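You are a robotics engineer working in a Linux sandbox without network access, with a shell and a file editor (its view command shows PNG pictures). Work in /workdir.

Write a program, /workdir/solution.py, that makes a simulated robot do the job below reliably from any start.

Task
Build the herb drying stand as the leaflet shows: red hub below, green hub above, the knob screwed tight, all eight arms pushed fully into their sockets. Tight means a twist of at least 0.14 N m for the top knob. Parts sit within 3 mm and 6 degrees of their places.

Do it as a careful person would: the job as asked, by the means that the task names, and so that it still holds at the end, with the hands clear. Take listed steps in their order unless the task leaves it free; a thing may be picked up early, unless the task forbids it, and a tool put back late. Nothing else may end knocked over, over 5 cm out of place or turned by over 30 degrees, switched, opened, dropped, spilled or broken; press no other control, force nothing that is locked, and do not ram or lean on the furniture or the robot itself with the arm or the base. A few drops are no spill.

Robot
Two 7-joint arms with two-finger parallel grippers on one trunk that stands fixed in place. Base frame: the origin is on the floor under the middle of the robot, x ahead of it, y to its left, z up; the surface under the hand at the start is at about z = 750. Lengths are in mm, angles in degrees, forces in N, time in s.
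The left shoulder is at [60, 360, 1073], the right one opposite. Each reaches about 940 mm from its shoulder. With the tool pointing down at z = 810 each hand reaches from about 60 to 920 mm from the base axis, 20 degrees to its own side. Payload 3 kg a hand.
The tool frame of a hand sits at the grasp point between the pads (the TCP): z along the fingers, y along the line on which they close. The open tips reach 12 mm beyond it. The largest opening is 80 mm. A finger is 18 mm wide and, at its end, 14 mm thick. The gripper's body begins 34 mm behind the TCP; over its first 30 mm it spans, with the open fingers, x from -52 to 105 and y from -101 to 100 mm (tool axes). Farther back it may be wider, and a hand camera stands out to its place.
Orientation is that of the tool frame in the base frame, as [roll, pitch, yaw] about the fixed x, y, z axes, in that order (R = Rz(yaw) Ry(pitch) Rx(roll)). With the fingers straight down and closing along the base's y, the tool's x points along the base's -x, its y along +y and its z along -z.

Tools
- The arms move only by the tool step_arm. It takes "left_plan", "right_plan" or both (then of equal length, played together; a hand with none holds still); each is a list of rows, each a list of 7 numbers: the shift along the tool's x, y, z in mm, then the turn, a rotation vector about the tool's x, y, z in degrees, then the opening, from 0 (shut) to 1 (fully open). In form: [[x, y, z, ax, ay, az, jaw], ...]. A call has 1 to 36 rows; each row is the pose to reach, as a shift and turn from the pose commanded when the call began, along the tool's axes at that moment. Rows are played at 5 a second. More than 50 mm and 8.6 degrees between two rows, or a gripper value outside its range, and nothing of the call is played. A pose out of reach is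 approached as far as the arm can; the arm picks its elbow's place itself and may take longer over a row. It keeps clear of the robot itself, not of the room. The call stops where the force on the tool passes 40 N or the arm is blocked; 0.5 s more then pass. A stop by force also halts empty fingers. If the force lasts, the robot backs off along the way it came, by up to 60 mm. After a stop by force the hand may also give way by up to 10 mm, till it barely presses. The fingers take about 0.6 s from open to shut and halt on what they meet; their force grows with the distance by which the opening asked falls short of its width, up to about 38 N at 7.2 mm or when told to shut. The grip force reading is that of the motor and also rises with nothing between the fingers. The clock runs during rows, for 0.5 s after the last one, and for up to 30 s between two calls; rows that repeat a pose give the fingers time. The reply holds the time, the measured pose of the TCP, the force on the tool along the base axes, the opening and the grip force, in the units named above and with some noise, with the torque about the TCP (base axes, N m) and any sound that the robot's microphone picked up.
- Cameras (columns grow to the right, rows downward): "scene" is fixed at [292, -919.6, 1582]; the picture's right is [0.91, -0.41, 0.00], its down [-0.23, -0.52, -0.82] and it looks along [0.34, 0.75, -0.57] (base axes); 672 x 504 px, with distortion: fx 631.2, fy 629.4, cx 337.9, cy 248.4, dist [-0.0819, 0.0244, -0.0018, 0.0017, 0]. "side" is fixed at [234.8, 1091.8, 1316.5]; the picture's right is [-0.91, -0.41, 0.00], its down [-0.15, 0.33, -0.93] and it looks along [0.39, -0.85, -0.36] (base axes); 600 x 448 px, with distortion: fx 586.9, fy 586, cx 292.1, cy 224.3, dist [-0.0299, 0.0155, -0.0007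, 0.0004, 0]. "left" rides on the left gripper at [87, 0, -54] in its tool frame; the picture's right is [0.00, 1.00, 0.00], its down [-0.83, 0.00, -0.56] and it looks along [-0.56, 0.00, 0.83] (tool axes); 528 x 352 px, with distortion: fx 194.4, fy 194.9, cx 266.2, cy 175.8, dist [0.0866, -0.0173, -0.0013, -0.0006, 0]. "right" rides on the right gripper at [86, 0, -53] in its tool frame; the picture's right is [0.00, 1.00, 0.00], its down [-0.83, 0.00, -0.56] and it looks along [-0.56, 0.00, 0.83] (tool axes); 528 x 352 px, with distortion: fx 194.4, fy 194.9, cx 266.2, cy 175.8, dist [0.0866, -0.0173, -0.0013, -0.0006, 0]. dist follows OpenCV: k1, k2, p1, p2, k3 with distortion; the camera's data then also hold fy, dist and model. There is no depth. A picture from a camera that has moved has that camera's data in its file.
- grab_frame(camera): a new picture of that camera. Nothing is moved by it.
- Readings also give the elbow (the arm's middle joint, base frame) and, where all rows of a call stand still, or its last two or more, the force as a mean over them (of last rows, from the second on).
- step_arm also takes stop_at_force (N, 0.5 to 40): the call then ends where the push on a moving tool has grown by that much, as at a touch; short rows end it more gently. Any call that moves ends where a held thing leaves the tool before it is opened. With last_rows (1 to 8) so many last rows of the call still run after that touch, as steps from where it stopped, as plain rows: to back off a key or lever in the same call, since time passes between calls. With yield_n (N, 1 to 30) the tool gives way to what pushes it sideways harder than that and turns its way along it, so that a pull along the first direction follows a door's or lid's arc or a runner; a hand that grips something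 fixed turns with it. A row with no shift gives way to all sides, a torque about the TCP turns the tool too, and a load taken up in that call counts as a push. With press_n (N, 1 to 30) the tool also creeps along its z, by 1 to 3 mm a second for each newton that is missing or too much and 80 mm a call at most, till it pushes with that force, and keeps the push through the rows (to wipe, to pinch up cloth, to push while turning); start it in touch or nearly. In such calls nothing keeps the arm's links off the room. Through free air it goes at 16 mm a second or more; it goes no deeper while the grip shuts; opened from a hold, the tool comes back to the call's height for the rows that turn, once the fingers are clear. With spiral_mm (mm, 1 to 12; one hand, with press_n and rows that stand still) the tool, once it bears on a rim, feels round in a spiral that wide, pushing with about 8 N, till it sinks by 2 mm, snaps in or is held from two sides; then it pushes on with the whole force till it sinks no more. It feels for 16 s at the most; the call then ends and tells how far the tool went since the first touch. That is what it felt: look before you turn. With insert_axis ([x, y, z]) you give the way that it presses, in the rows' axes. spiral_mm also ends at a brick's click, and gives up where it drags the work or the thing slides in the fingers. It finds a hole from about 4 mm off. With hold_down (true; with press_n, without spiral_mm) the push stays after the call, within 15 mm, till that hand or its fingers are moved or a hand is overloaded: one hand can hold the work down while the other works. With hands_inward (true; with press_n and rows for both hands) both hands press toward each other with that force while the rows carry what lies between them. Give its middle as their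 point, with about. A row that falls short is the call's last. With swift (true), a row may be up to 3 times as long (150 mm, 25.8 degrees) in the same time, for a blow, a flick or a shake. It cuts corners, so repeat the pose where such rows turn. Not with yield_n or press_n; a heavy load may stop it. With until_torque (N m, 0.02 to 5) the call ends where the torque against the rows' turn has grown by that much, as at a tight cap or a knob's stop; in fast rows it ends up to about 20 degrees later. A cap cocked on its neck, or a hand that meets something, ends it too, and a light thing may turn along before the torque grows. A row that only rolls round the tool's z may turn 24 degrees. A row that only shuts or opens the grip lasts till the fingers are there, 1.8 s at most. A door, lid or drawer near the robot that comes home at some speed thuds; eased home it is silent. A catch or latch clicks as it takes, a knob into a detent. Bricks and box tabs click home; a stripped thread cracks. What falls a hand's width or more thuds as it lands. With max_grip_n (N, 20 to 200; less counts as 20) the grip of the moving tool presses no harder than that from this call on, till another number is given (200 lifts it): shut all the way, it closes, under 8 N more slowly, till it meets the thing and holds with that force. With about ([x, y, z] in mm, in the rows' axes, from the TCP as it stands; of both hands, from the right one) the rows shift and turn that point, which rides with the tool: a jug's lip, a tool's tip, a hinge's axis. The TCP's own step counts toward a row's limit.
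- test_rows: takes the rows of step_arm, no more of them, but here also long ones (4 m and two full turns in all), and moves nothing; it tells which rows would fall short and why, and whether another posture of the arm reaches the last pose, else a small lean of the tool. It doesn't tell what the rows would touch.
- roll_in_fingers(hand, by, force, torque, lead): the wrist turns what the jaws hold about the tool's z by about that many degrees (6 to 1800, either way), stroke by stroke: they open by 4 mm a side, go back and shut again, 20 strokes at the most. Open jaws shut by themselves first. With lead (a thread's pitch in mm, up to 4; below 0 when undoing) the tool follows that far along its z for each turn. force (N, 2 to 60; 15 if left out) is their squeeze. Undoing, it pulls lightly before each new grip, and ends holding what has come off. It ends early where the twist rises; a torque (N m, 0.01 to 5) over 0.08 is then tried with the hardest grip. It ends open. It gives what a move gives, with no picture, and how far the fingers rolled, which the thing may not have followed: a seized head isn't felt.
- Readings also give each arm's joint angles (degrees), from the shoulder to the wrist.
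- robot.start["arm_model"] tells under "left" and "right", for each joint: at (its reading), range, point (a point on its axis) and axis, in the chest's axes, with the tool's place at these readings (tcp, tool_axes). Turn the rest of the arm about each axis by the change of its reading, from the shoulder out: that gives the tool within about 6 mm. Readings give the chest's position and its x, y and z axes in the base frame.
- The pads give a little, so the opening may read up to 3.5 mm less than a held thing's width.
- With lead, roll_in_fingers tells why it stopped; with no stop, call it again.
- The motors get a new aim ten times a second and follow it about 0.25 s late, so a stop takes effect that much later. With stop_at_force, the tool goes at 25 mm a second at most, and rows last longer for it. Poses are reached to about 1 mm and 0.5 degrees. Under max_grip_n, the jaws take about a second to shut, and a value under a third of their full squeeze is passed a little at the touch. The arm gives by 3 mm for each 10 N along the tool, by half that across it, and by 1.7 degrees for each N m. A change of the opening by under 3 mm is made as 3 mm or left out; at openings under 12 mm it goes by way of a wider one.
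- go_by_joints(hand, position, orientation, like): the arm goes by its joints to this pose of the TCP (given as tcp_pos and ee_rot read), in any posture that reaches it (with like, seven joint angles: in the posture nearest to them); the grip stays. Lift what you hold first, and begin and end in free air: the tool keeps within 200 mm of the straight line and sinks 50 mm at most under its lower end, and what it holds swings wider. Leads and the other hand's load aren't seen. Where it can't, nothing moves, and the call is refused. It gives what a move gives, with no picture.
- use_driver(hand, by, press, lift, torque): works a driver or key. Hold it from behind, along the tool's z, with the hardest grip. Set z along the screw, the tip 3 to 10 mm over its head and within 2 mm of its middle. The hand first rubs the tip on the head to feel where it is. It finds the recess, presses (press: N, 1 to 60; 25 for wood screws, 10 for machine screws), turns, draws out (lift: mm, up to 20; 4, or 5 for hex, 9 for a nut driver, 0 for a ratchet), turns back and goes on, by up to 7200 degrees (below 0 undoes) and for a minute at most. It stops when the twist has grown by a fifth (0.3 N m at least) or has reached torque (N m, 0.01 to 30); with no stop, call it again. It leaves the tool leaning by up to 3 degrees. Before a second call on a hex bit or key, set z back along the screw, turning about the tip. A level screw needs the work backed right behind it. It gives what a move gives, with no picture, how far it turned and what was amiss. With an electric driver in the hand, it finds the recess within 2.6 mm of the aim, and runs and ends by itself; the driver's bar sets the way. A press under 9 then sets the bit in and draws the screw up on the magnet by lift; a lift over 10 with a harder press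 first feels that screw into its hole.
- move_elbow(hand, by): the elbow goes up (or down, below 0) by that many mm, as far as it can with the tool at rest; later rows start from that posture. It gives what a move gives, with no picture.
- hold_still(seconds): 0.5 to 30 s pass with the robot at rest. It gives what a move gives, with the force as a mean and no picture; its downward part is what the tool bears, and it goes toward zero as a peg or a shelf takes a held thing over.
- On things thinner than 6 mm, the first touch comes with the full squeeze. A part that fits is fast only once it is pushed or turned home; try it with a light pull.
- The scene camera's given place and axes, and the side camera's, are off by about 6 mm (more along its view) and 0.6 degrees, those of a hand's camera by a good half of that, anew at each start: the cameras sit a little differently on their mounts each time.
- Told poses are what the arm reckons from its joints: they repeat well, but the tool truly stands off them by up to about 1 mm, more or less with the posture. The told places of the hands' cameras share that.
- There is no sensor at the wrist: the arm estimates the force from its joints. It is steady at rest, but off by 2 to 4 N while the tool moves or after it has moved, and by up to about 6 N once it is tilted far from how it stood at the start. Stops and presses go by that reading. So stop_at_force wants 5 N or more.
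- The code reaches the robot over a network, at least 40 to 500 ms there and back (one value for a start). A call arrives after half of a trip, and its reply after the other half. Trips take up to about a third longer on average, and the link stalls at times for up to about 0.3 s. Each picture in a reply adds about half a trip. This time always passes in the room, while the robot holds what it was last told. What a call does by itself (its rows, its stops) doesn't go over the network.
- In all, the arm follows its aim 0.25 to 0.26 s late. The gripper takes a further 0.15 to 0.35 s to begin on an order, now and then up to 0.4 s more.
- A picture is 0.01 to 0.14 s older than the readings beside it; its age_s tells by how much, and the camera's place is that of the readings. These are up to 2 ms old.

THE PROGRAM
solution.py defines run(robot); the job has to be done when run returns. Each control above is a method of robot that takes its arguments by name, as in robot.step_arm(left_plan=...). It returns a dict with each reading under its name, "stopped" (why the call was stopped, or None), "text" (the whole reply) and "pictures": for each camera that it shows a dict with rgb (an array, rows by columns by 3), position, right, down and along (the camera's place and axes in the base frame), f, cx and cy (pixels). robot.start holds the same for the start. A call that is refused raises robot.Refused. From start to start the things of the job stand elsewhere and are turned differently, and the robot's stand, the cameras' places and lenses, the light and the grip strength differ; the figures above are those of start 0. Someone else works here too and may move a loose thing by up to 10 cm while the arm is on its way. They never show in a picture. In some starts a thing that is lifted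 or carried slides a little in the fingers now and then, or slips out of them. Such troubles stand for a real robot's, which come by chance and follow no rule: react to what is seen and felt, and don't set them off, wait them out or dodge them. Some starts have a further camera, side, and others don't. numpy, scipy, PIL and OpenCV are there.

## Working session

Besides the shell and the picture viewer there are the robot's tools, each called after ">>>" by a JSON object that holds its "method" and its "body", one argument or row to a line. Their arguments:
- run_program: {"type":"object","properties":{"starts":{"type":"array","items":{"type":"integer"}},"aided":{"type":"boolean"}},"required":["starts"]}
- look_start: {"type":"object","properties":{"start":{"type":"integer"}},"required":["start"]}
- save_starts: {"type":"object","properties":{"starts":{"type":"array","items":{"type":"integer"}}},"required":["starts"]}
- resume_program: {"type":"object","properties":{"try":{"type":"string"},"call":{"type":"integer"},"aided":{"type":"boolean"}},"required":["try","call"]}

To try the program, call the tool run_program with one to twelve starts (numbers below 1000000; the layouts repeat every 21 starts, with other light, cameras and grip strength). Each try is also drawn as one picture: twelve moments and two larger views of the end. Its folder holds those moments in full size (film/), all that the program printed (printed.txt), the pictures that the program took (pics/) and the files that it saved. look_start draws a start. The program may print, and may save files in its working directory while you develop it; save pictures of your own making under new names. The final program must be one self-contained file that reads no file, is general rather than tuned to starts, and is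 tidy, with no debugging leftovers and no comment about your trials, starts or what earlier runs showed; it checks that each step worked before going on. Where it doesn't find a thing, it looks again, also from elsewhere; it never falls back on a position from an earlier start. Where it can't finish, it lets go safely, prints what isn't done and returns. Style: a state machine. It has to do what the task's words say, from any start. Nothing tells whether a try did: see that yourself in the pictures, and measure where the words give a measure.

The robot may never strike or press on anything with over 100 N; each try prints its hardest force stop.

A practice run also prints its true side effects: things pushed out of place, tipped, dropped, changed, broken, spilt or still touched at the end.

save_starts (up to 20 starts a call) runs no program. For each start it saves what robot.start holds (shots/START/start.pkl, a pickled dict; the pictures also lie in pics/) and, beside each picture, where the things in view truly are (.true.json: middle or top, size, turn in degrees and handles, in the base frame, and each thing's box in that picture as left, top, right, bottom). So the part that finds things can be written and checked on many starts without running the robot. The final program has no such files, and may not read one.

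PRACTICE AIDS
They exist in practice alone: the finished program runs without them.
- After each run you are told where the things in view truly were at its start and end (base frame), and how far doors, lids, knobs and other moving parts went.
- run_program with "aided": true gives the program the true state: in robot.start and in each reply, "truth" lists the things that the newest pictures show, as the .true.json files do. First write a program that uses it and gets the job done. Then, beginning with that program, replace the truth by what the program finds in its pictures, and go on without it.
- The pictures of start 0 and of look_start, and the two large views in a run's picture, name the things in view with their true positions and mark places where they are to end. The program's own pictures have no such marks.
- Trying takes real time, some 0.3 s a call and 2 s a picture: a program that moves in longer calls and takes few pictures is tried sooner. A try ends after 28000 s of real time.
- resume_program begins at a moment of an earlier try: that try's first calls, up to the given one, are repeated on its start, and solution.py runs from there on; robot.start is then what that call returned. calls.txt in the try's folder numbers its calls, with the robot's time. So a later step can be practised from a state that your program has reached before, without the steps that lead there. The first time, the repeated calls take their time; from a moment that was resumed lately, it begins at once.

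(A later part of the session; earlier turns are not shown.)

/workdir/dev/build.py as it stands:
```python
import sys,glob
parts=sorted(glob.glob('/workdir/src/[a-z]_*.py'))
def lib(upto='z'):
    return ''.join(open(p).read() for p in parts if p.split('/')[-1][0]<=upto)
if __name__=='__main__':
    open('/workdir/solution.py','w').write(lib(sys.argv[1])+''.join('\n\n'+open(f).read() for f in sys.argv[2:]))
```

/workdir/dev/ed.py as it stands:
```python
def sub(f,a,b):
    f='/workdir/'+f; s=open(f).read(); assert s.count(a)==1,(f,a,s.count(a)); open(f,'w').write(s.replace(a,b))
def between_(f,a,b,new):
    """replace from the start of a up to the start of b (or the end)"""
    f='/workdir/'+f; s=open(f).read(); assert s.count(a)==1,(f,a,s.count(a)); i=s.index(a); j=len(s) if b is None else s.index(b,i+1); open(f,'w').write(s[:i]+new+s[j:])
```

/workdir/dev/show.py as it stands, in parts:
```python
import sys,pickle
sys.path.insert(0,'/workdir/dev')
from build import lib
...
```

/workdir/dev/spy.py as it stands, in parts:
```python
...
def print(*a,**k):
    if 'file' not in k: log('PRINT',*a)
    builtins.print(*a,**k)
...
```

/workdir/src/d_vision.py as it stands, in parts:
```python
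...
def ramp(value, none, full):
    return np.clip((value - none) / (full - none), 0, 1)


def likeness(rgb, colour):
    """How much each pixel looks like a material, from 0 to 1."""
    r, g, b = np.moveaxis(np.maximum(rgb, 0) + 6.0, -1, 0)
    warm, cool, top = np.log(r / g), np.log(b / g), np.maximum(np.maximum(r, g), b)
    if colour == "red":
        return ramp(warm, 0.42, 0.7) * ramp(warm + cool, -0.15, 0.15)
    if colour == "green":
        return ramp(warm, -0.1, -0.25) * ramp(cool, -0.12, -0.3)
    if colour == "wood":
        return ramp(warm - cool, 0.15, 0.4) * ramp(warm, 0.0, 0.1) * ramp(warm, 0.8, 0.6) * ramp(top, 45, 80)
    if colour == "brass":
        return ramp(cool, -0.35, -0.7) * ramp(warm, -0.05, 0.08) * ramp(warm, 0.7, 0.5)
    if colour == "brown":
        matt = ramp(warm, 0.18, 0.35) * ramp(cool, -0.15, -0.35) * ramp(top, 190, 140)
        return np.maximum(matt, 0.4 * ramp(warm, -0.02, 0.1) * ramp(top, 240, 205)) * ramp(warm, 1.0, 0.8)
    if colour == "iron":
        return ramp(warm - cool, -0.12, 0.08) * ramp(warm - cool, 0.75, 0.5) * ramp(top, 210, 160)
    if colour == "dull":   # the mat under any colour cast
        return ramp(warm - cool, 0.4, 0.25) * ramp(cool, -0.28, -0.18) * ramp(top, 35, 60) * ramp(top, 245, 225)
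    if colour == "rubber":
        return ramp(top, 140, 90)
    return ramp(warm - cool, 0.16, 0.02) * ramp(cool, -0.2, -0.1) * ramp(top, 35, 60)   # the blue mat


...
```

```bash
cd /workdir && python3 - <<'E'
import sys; sys.path.insert(0,'/workdir/dev')
from ed import *
sub('src/d_vision.py','''        return ramp(warm - cool, -0.12, 0.08) * ramp(warm - cool, 0.75, 0.5) * ramp(top, 210, 160)
''','''        grey = ramp(warm - cool, -0.12, 0.08) * ramp(warm - cool, 0.75, 0.5) * ramp(top, 210, 160)
        return np.maximum(grey, 0.6 * ramp(top, 70, 40))
''')
E
sed -n 174,196p runs/032_start37/log.txt | cut -c1-330; sed -n 262,272p runs/032_start37/calls.txt | cut -c1-200
cat > solution.py <<'E'
import numpy as np
def run(robot):
    s=robot.start
    side=min(('left','right'),key=lambda h:np.linalg.norm(np.array(s[h+'_tcp_pos'])-(754,-114,1040)))
    print(side,s[side+'_tcp_pos'],s[side+'_width'])
    jaw=s[side+'_width']/80
    r=robot.step_arm(**{side+'_plan':[[0,0,15*k,0,0,0,jaw] for k in (1,2,3)]})
    r=robot.step_arm(**{side+'_plan':[[0,0,0,0,0,0,0]]*3})
    print(r[side+'_width'],r[side+'_ft_torque'])
    for k in range(14):
        r=robot.step_arm(**{side+'_plan':[[0,0,0,0,0,-0.7,0]]*3})
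        print(k,r[side+'_ee_rot'],r[side+'_ft_torque'],r['stopped'])
    r=robot.step_arm(**{side+'_plan':[[0,0,0,0,0,0,jaw]]*3})
E
```

```text
[1206| 510.9|c247|v89] == tighten red arm 1
[1214| 521.7|c253|v90]   measure green [90] 0.98 [192] [ 0.27 -0.1   0.1   0.24  0.05  0.12]
[1214| 521.7|c253|v90]   measure knob [90] 0.91 [112] [ 0.01  0.13  0.72  0.13 -0.12 -0.  ]
[1252| 524.5|c255|v90]   TEXT roll_in_fingers ['fingers rolled: 720.0', 'strokes: 6']
[1253| 577.5|c256|v91]   measure green [91] 0.92 [177] [-0.13  0.31  0.04 -0.2   0.06 -2.6 ]
[1253| 577.5|c256|v91]   measure knob [91] 0.96 [120] [-0.09 -0.09 -1.69 -0.04 -0.25 -0.  ]
[1292| 579.2|c258|v91]   TEXT roll_in_fingers ['fingers rolled: 720.0', 'strokes: 6']
[1293| 632.1|c259|v92]   measure green [92] 0.98 [164] [-0.11 -0.19  0.06 -0.02 -0.04  1.42]
[1293| 632.1|c259|v92]   measure knob [92] 0.95 [120] [-0.02 -0.09 -2.09 -0.01 -0.23  0.  ]
[1345| 633.9|c261|v92]   TEXT roll_in_fingers ['fingers rolled: 720.0', 'strokes: 6']
[1346| 686.8|c262|v93]   measure green [93] 0.98 [160] [-0.15  0.17  0.06 -0.14  0.19 -1.49]
[1346| 686.8|c262|v93]   measure knob [93] 0.91 [120] [ 0.01 -0.01 -1.95 -0.02 -0.35 -0.  ]
[1372| 688.6|c264|v93]   STOP roll_in_fingers the twist at the wrist rose to the torque asked for [array([0.1, 1.3, 1.4]), array([-0.7,  0.7, -0.4])]
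[1372| 688.6|c264|v93]   TEXT roll_in_fingers ['fingers rolled: 237.0', 'strokes: 4']
[1372| 715.9|c265|v94]   measure green [94] 0.98 [160] [-0.06 -0.01 -0.07  0.08 -0.16  1.56]
[1372| 715.9|c265|v94]   measure knob [94] 0.88 [119] [ 0.01 -0.11 -0.68  0.02 -0.26 -0.  ]
[1384| 717.1|c267|v94]   STOP roll_in_fingers the twist at the wrist rose to the torque asked for [array([-0.8,  1.3,  1.5]), array([0.2, 0.2, 0.5])]
[1384| 717.1|c267|v94]   TEXT roll_in_fingers ['fingers rolled: 2.0', 'strokes: 2']
[1384| 730.2|c268|v95]   measure green [95] 0.97 [166] [-0.1  -0.06  0.01 -0.06 -0.05 -0.08]
[1385| 730.2|c268|v95]   measure knob [95] 0.89 [123] [ 0.01 -0.09 -0.03  0.05 -0.16 -0.  ]
[1385| 732.0|c269|v95] PRINT knob: tight
[1385| 732.0|c269|v95] == fetch red arm 1
[1391| 732.0|c269|v95]   plan arm [ 770.6  -345.93  772.77] right c1.1 w11.1 lean80 z71 tilt10/59 gc0.0
262 687.0 s grab_frame
263 688.6 s step_arm
264 715.9 s roll_in_fingers
265 716.0 s grab_frame
266 717.1 s step_arm
267 730.2 s roll_in_fingers
268 730.3 s grab_frame
269 732.0 s step_arm
270 742.1 s go_by_joints
271 743.2 s go_by_joints
272 744.7 s go_by_joints
```

View /workdir/runs/032_start37/film.png

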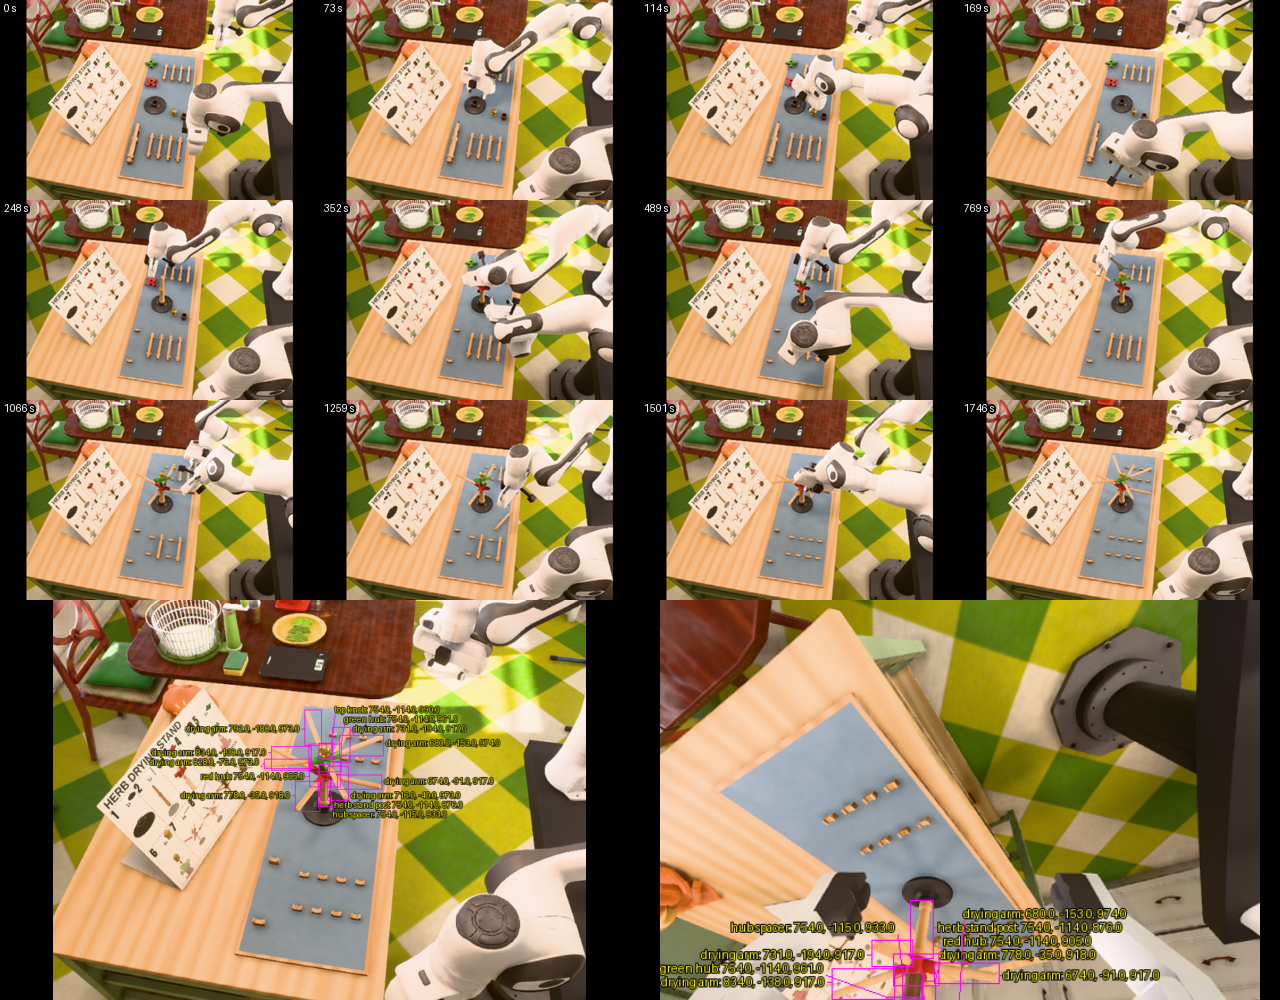

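>>> {"method": "resume_program", "body": {
  "try": "032_start37",
  "call": 269
}}

```text
start 37: the program ran to its end; ended at 754 s after 17 calls; force stops 0; side effects: none; picture: runs/035_start37/film.png
truly, at the start (base frame, mm): herb stand post middle [850.0, 141.0, 782.0], turned 159.0 degrees; hub spacer middle [627.0, -41.0, 774.0], turned 92.0 degrees; drying arm middle [770.0, 145.0, 773.0], turned 0.0 degrees; drying arm middle [724.0, 145.0, 773.0], turned 0.0 degrees; drying arm middle [678.0, 145.0, 773.0], turned 0.0 degrees; drying arm middle [632.0, 145.0, 773.0], turned 0.0 degrees; red hub middle [838.0, -250.0, 772.0], turned -45.0 degrees; drying arm middle [770.0, -345.0, 773.0], turned 0.0 degrees; drying arm middle [724.0, -345.0, 773.0], turned 0.0 degrees; drying arm middle [678.0, -345.0, 773.0], turned 0.0 degrees; drying arm middle [632.0, -345.0, 773.0], turned 0.0 degrees; green hub middle [866.0, -404.0, 772.0], turned 57.0 degrees; top knob middle [682.0, -60.0, 775.0], turned 159.0 degrees; herb stand work board middle [740.0, -100.0, 765.0], turned -90.0 degrees; herb stand foot middle [790.0, -100.0, 773.0], turned -90.0 degrees
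truly, at the end (base frame, mm): herb stand post middle [754.0, -115.0, 876.0], turned -106.0 degrees; hub spacer middle [754.0, -115.0, 933.0], turned 119.0 degrees; drying arm middle [770.0, 145.0, 773.0], turned 0.0 degrees; drying arm middle [724.0, 145.0, 773.0], turned 0.0 degrees; drying arm middle [678.0, 145.0, 773.0], turned 0.0 degrees; drying arm middle [632.0, 145.0, 773.0], turned 0.0 degrees; red hub middle [754.0, -115.0, 905.0], turned -15.0 degrees; drying arm middle [770.0, -345.0, 773.0], turned 0.0 degrees; drying arm middle [724.0, -345.0, 773.0], turned 0.0 degrees; drying arm middle [678.0, -345.0, 773.0], turned 0.0 degrees; drying arm middle [632.0, -345.0, 773.0], turned 0.0 degrees; green hub middle [754.0, -115.0, 961.0], turned 74.0 degrees; top knob middle [754.0, -115.0, 990.0], turned -45.0 degrees; herb stand foot middle [754.0, -115.0, 773.0], turned -107.0 degrees; herb stand work board middle [740.0, -100.0, 765.0], turned -90.0 degrees; herb stand leaflet middle [1095.0, -42.0, 883.0], turned -105.0 degrees
right [754.0, -115.3, 1039.3] 46.2
26.9 [-0.06, 0.06, 0.1]
0 [-179.7, -0.1, -127.0] [-0.05, 0.18, 0.17] None
1 [-179.6, -0.1, -126.5] [-0.08, 0.22, 0.1] None
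2 [-179.6, -0.1, -125.7] [-0.06, 0.19, 0.25] None
3 [-179.6, 0.0, -125.2] [-0.04, 0.26, 0.3] None
4 [-179.6, 0.0, -124.5] [-0.07, 0.12, 0.21] None
5 [-179.6, 0.0, -124.0] [-0.08, 0.15, 0.08] None
6 [-179.6, 0.0, -123.2] [0.04, 0.12, 0.02] None
7 [-179.6, 0.1, -122.5] [0.1, 0.19, -0.09] None
8 [-179.5, 0.1, -121.8] [0.0, 0.29, -0.13] None
9 [-179.7, -0.1, -121.2] [0.06, 0.35, -0.09] None
10 [-179.7, -0.1, -120.6] [0.02, 0.23, -0.07] None
11 [-179.7, -0.1, -119.8] [0.0, 0.17, -0.09] None
12 [-179.7, -0.1, -119.3] [0.01, 0.07, -0.16] None
13 [-179.7, -0.1, -118.5] [0.11, 0.04, -0.11] None
```

```bash
cd /workdir && cat > solution.py <<'E'
import numpy as np
def run(robot):
    s=robot.start
    side='right'
    jaw=s[side+'_width']/80
    def ang(tag):
        r=robot.grab_frame(camera='scene')
        print(tag,[(t['name'],t.get('turn',t.get('turn_deg')),t.get('middle')) for t in r['truth'] if any(w in t['name'] for w in ('knob','green','foot'))])
    r=robot.grab_frame(camera='scene'); print([t for t in r['truth'] if 'knob' in t['name']])
    ang('start')
    r=robot.step_arm(**{side+'_plan':[[0,0,15*k,0,0,0,jaw] for k in (1,2,3)]})
    for by,tq in ((30,0.14),(30,0.18),(-30,0.10),(-30,0.14),(-30,0.18),(-30,0.22),(-30,0.3)):
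        r=robot.roll_in_fingers(hand=side,by=by,torque=tq,lead=1.2*np.sign(by))
        print(by,tq,r['stopped'],[l for l in r['text'].split('\n') if 'rolled' in l or 'strokes' in l])
        ang('  ')
E
```

```text
(no output)
```

>>> {"method": "resume_program", "body": {
  "try": "032_start37",
  "call": 269,
  "aided": true
}}

```text
start 37: the program ran to its end; ended at 821 s after 17 calls; force stops 0; side effects: none; picture: runs/036_start37/film.png
truly, at the start (base frame, mm): herb stand post middle [850.0, 141.0, 782.0], turned 159.0 degrees; hub spacer middle [627.0, -41.0, 774.0], turned 92.0 degrees; drying arm middle [770.0, 145.0, 773.0], turned 0.0 degrees; drying arm middle [724.0, 145.0, 773.0], turned 0.0 degrees; drying arm middle [678.0, 145.0, 773.0], turned 0.0 degrees; drying arm middle [632.0, 145.0, 773.0], turned 0.0 degrees; red hub middle [838.0, -250.0, 772.0], turned -45.0 degrees; drying arm middle [770.0, -345.0, 773.0], turned 0.0 degrees; drying arm middle [724.0, -345.0, 773.0], turned 0.0 degrees; drying arm middle [678.0, -345.0, 773.0], turned 0.0 degrees; drying arm middle [632.0, -345.0, 773.0], turned 0.0 degrees; green hub middle [866.0, -404.0, 772.0], turned 57.0 degrees; top knob middle [682.0, -60.0, 775.0], turned 159.0 degrees; herb stand work board middle [740.0, -100.0, 765.0], turned -90.0 degrees; herb stand foot middle [790.0, -100.0, 773.0], turned -90.0 degrees
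truly, at the end (base frame, mm): herb stand post middle [754.0, -115.0, 876.0], turned -105.0 degrees; hub spacer middle [754.0, -115.0, 933.0], turned 120.0 degrees; drying arm middle [770.0, 145.0, 773.0], turned 0.0 degrees; drying arm middle [724.0, 145.0, 773.0], turned 0.0 degrees; drying arm middle [678.0, 145.0, 773.0], turned 0.0 degrees; drying arm middle [632.0, 145.0, 773.0], turned 0.0 degrees; red hub middle [754.0, -115.0, 905.0], turned -14.0 degrees; drying arm middle [770.0, -345.0, 773.0], turned 0.0 degrees; drying arm middle [724.0, -345.0, 773.0], turned 0.0 degrees; drying arm middle [678.0, -345.0, 773.0], turned 0.0 degrees; drying arm middle [632.0, -345.0, 773.0], turned 0.0 degrees; green hub middle [754.0, -115.0, 961.0], turned 75.0 degrees; top knob middle [754.0, -115.0, 990.0], turned 24.0 degrees; herb stand foot middle [754.0, -115.0, 773.0], turned -108.0 degrees; herb stand work board middle [740.0, -100.0, 765.0], turned -90.0 degrees; herb stand leaflet middle [1095.0, -42.0, 883.0], turned -105.0 degrees
[{'name': 'top knob', 'centre': [754.0, -115.0, 990.0], 'size': [28.0, 28.0, 33.0], 'yaw': -50.0, 'tilt': 0, 'foot_top_z': [974.0, 1007.0]}]
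start [('green hub', None, None), ('top knob', None, None), ('herb stand foot', None, None)]
30 0.14 the twist at the wrist rose to the torque asked for ['fingers rolled: 2.0', 'strokes: 2']
   [('green hub', None, None), ('top knob', None, None), ('herb stand foot', None, None)]
30 0.18 the twist at the wrist rose to the torque asked for ['fingers rolled: 2.0', 'strokes: 2']
   [('green hub', None, None), ('top knob', None, None), ('herb stand foot', None, None)]
-30 0.1 the twist at the wrist rose to the torque asked for ['fingers rolled: -2.0', 'strokes: 2']
   [('green hub', None, None), ('top knob', None, None), ('herb stand foot', None, None)]
-30 0.14 the twist at the wrist rose to the torque asked for ['fingers rolled: -2.0', 'strokes: 2']
   [('green hub', None, None), ('top knob', None, None), ('herb stand foot', None, None)]
-30 0.18 the twist at the wrist rose to the torque asked for ['fingers rolled: -2.0', 'strokes: 2']
   [('green hub', None, None), ('top knob', None, None), ('herb stand foot', None, None)]
-30 0.22 None ['fingers rolled: -30.0', 'strokes: 2']
   [('green hub', None, None), ('top knob', None, None), ('herb stand foot', None, None)]
-30 0.3 None ['fingers rolled: -30.0', 'strokes: 1']
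   [('green hub', None, None), ('top knob', None, None), ('herb stand foot', None, None)]
```

```bash
cd /workdir && awk 'length>120{print FILENAME":"FNR": "$0}' src/*.py; cat dev/names.py | head -30
```

```text
src/d_vision.py:137:         fits = np.where(self.outline[:, None], (0.05 + inner) * (1 - 0.75 * outer), 0.1 + 0.4 * np.maximum(inner, outer))
src/d_vision.py:225:                 f.tally[v] += plain.sum(), np.sum(plain * ramp(weight, 0.02, 0.25) * ramp(np.abs(miss) / slack, 1.6, 0.8))
src/e_arm.py:69:         q1, q2, q3 = np.arctan2(R[:, 1, 2], R[:, 0, 2]), np.arccos(R[:, 2, 2].clip(-1, 1)), np.arctan2(R[:, 2, 1], -R[:, 2, 0])
src/e_arm.py:70:         q = np.vstack([np.column_stack([q1 + k * np.pi, q2 * (1 - 2 * k), q3 + k * np.pi, q4, q5, q6, last]) for k in (0, 1)])
src/f_rig.py:60:         plans = {s + "_plan": [[0.0] * 6 + [float(np.clip(self.openings[s] / FULL_OPENING, 0, 1))]] * rows for s in sides}
src/g_room.py:10:                        (88, 0, -58, 18), (0, 0, -130, 55), (0, 0, -210, 48.0)])   # centres and radii, inside an open hand
src/g_room.py:23:     return np.vstack([apply(tool, np.outer((-150, -190, -225), Z)), wrist + np.outer(np.linspace(0, 1, 6), elbow - wrist)])
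src/g_room.py:66:         gap = self.board.gap(apply(T, (centres[:, None] + CORNERS * halves[:, None]).reshape(-1, 3)), self.headroom).min()
src/g_room.py:95:         wanted = np.minimum(np.minimum(ends[0] + 0.08 * length * shares, ends[1] + 0.08 * length * (1 - shares)), margin)
src/g_room.py:129:             stops = np.array([start, goal, *escapes[0], *escapes[1]] + [q for q in detours if self.gap(q, width) > margin])
src/g_room.py:172:     hands = [Body("hand", HERE, s, gripper_shape(FULL_OPENING if s == side else rig.widths[s], s != side)) for s in SIDES]
src/h_find.py:74:     boxes = [(turn(Z, yaw), np.percentile(apply(turn(Z, -yaw), points[::7]), (0.5, 99.5), axis=0)) for yaw in np.arange(-30, 30, 0.5)]
src/h_find.py:156:     matches = np.array([measure([view], resting(body, board, 5), known, 14 if kind == "knob" else 4) for body in bodies])
src/i_plan.py:35:             loose += around(tube, 17.6, range(30, 101, 10), lambda lean: 0.6 * depth + ((lean - 60) / 50) ** 2, depth=depth)
src/i_plan.py:47:         found += around(shift(z=z), 11.1, range(40, 121, 10), lambda lean: ((lean - 75) / 45) ** 2 + 2 * (depth > 5), depth=depth)
src/j_bench.py:157:             found = [option for view in views if missing for option in recognise(view, self.board, kind, self.things, missing + 1)]
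src/j_bench.py:167:                 rest = Body("rest", frame((*apply(body.T, z * Z)[:2], self.board.top + ON_RESTS["arm"]), body.T[:3, 2], Z))
src/k_skills.py:27:         self.way_out = None       # the side of a hand that is in a tight place, and its pose outside when it holds a thing
src/k_skills.py:81:         self.move(plan.side, pose(lift) @ self.rig.tools[plan.side], 15, f"lifting the {body.kind}", stop_at_force=2 * TOUCH_FORCE)
src/k_skills.py:144:                 goals += [Goal(shift(z=z) @ T, shift(z=LIFT) @ T, rank / 4 + z / 3) for T in rolled for z in range(1, 14, 3)]
src/k_skills.py:232:         """Measures the host and the held part together; gives the Free of each, and their covariance if both are seen."""
src/l_job.py:34:             wanted = self.gathered and self.next_part and self.held.kind == kind_of(self.next_part) and not self.unseated
src/l_job.py:47:         """Takes the cameras' colour casts and the board from the far views; tells if the board is as it was believed."""
src/l_job.py:105:         """The loose arm that is easy to put in; far ones, and those on the side to which the socket points, go first."""
"""Undefined / unused names and attributes, long lines."""
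import ast,sys,builtins,symtable,re
sys.path.insert(0,'/workdir/dev')
from build import lib
src=lib('z'); tree=ast.parse(src); top=symtable.symtable(src,'s','exec')
defined={s.get_name() for s in top.get_symbols() if s.is_assigned() or s.is_imported() or s.is_namespace()}
used=set()
def walk(t):
    for s in t.get_symbols():
        if s.is_referenced() and (s.is_global() or t is top):
            used.add(s.get_name())
            if s.get_name() not in defined and not hasattr(builtins,s.get_name()): print('undefined',s.get_name(),t.get_name())
        if t is not top and t.get_type()=='function' and s.is_local() and not s.is_referenced() and not s.get_name().startswith(('_','.')) and s.get_name()!='self' and not any(s.get_name() in [x.get_name() for x in c.get_symbols()] for c in t.get_children()): print('unused local',s.get_name(),t.get_name())
    for c in t.get_children(): walk(c)
walk(top); print('unused',defined-used-{'run'})
meths={n.name for c in ast.walk(tree) if isinstance(c,ast.ClassDef) for n in c.body if isinstance(n,ast.FunctionDef)}
stored={n.attr for n in ast.walk(tree) if isinstance(n,ast.Attribute) and isinstance(n.ctx,ast.Store)}
loaded={n.attr for n in ast.walk(tree) if isinstance(n,ast.Attribute) and isinstance(n.ctx,ast.Load)}
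selfs={n.attr for n in ast.walk(tree) if isinstance(n,ast.Attribute) and isinstance(n.value,ast.Name) and n.value.id in('self','rig','bench')}
print('unknown self attrs',selfs-meths-stored)
print('unused methods',{m for m in (meths|stored)-loaded if not m.startswith('__') and f'"{m}"' not in src})
print('long',[(i+1,len(l)) for i,l in enumerate(src.split('\n')) if len(l)>120]); print(src.count('\n'),'lines')
```

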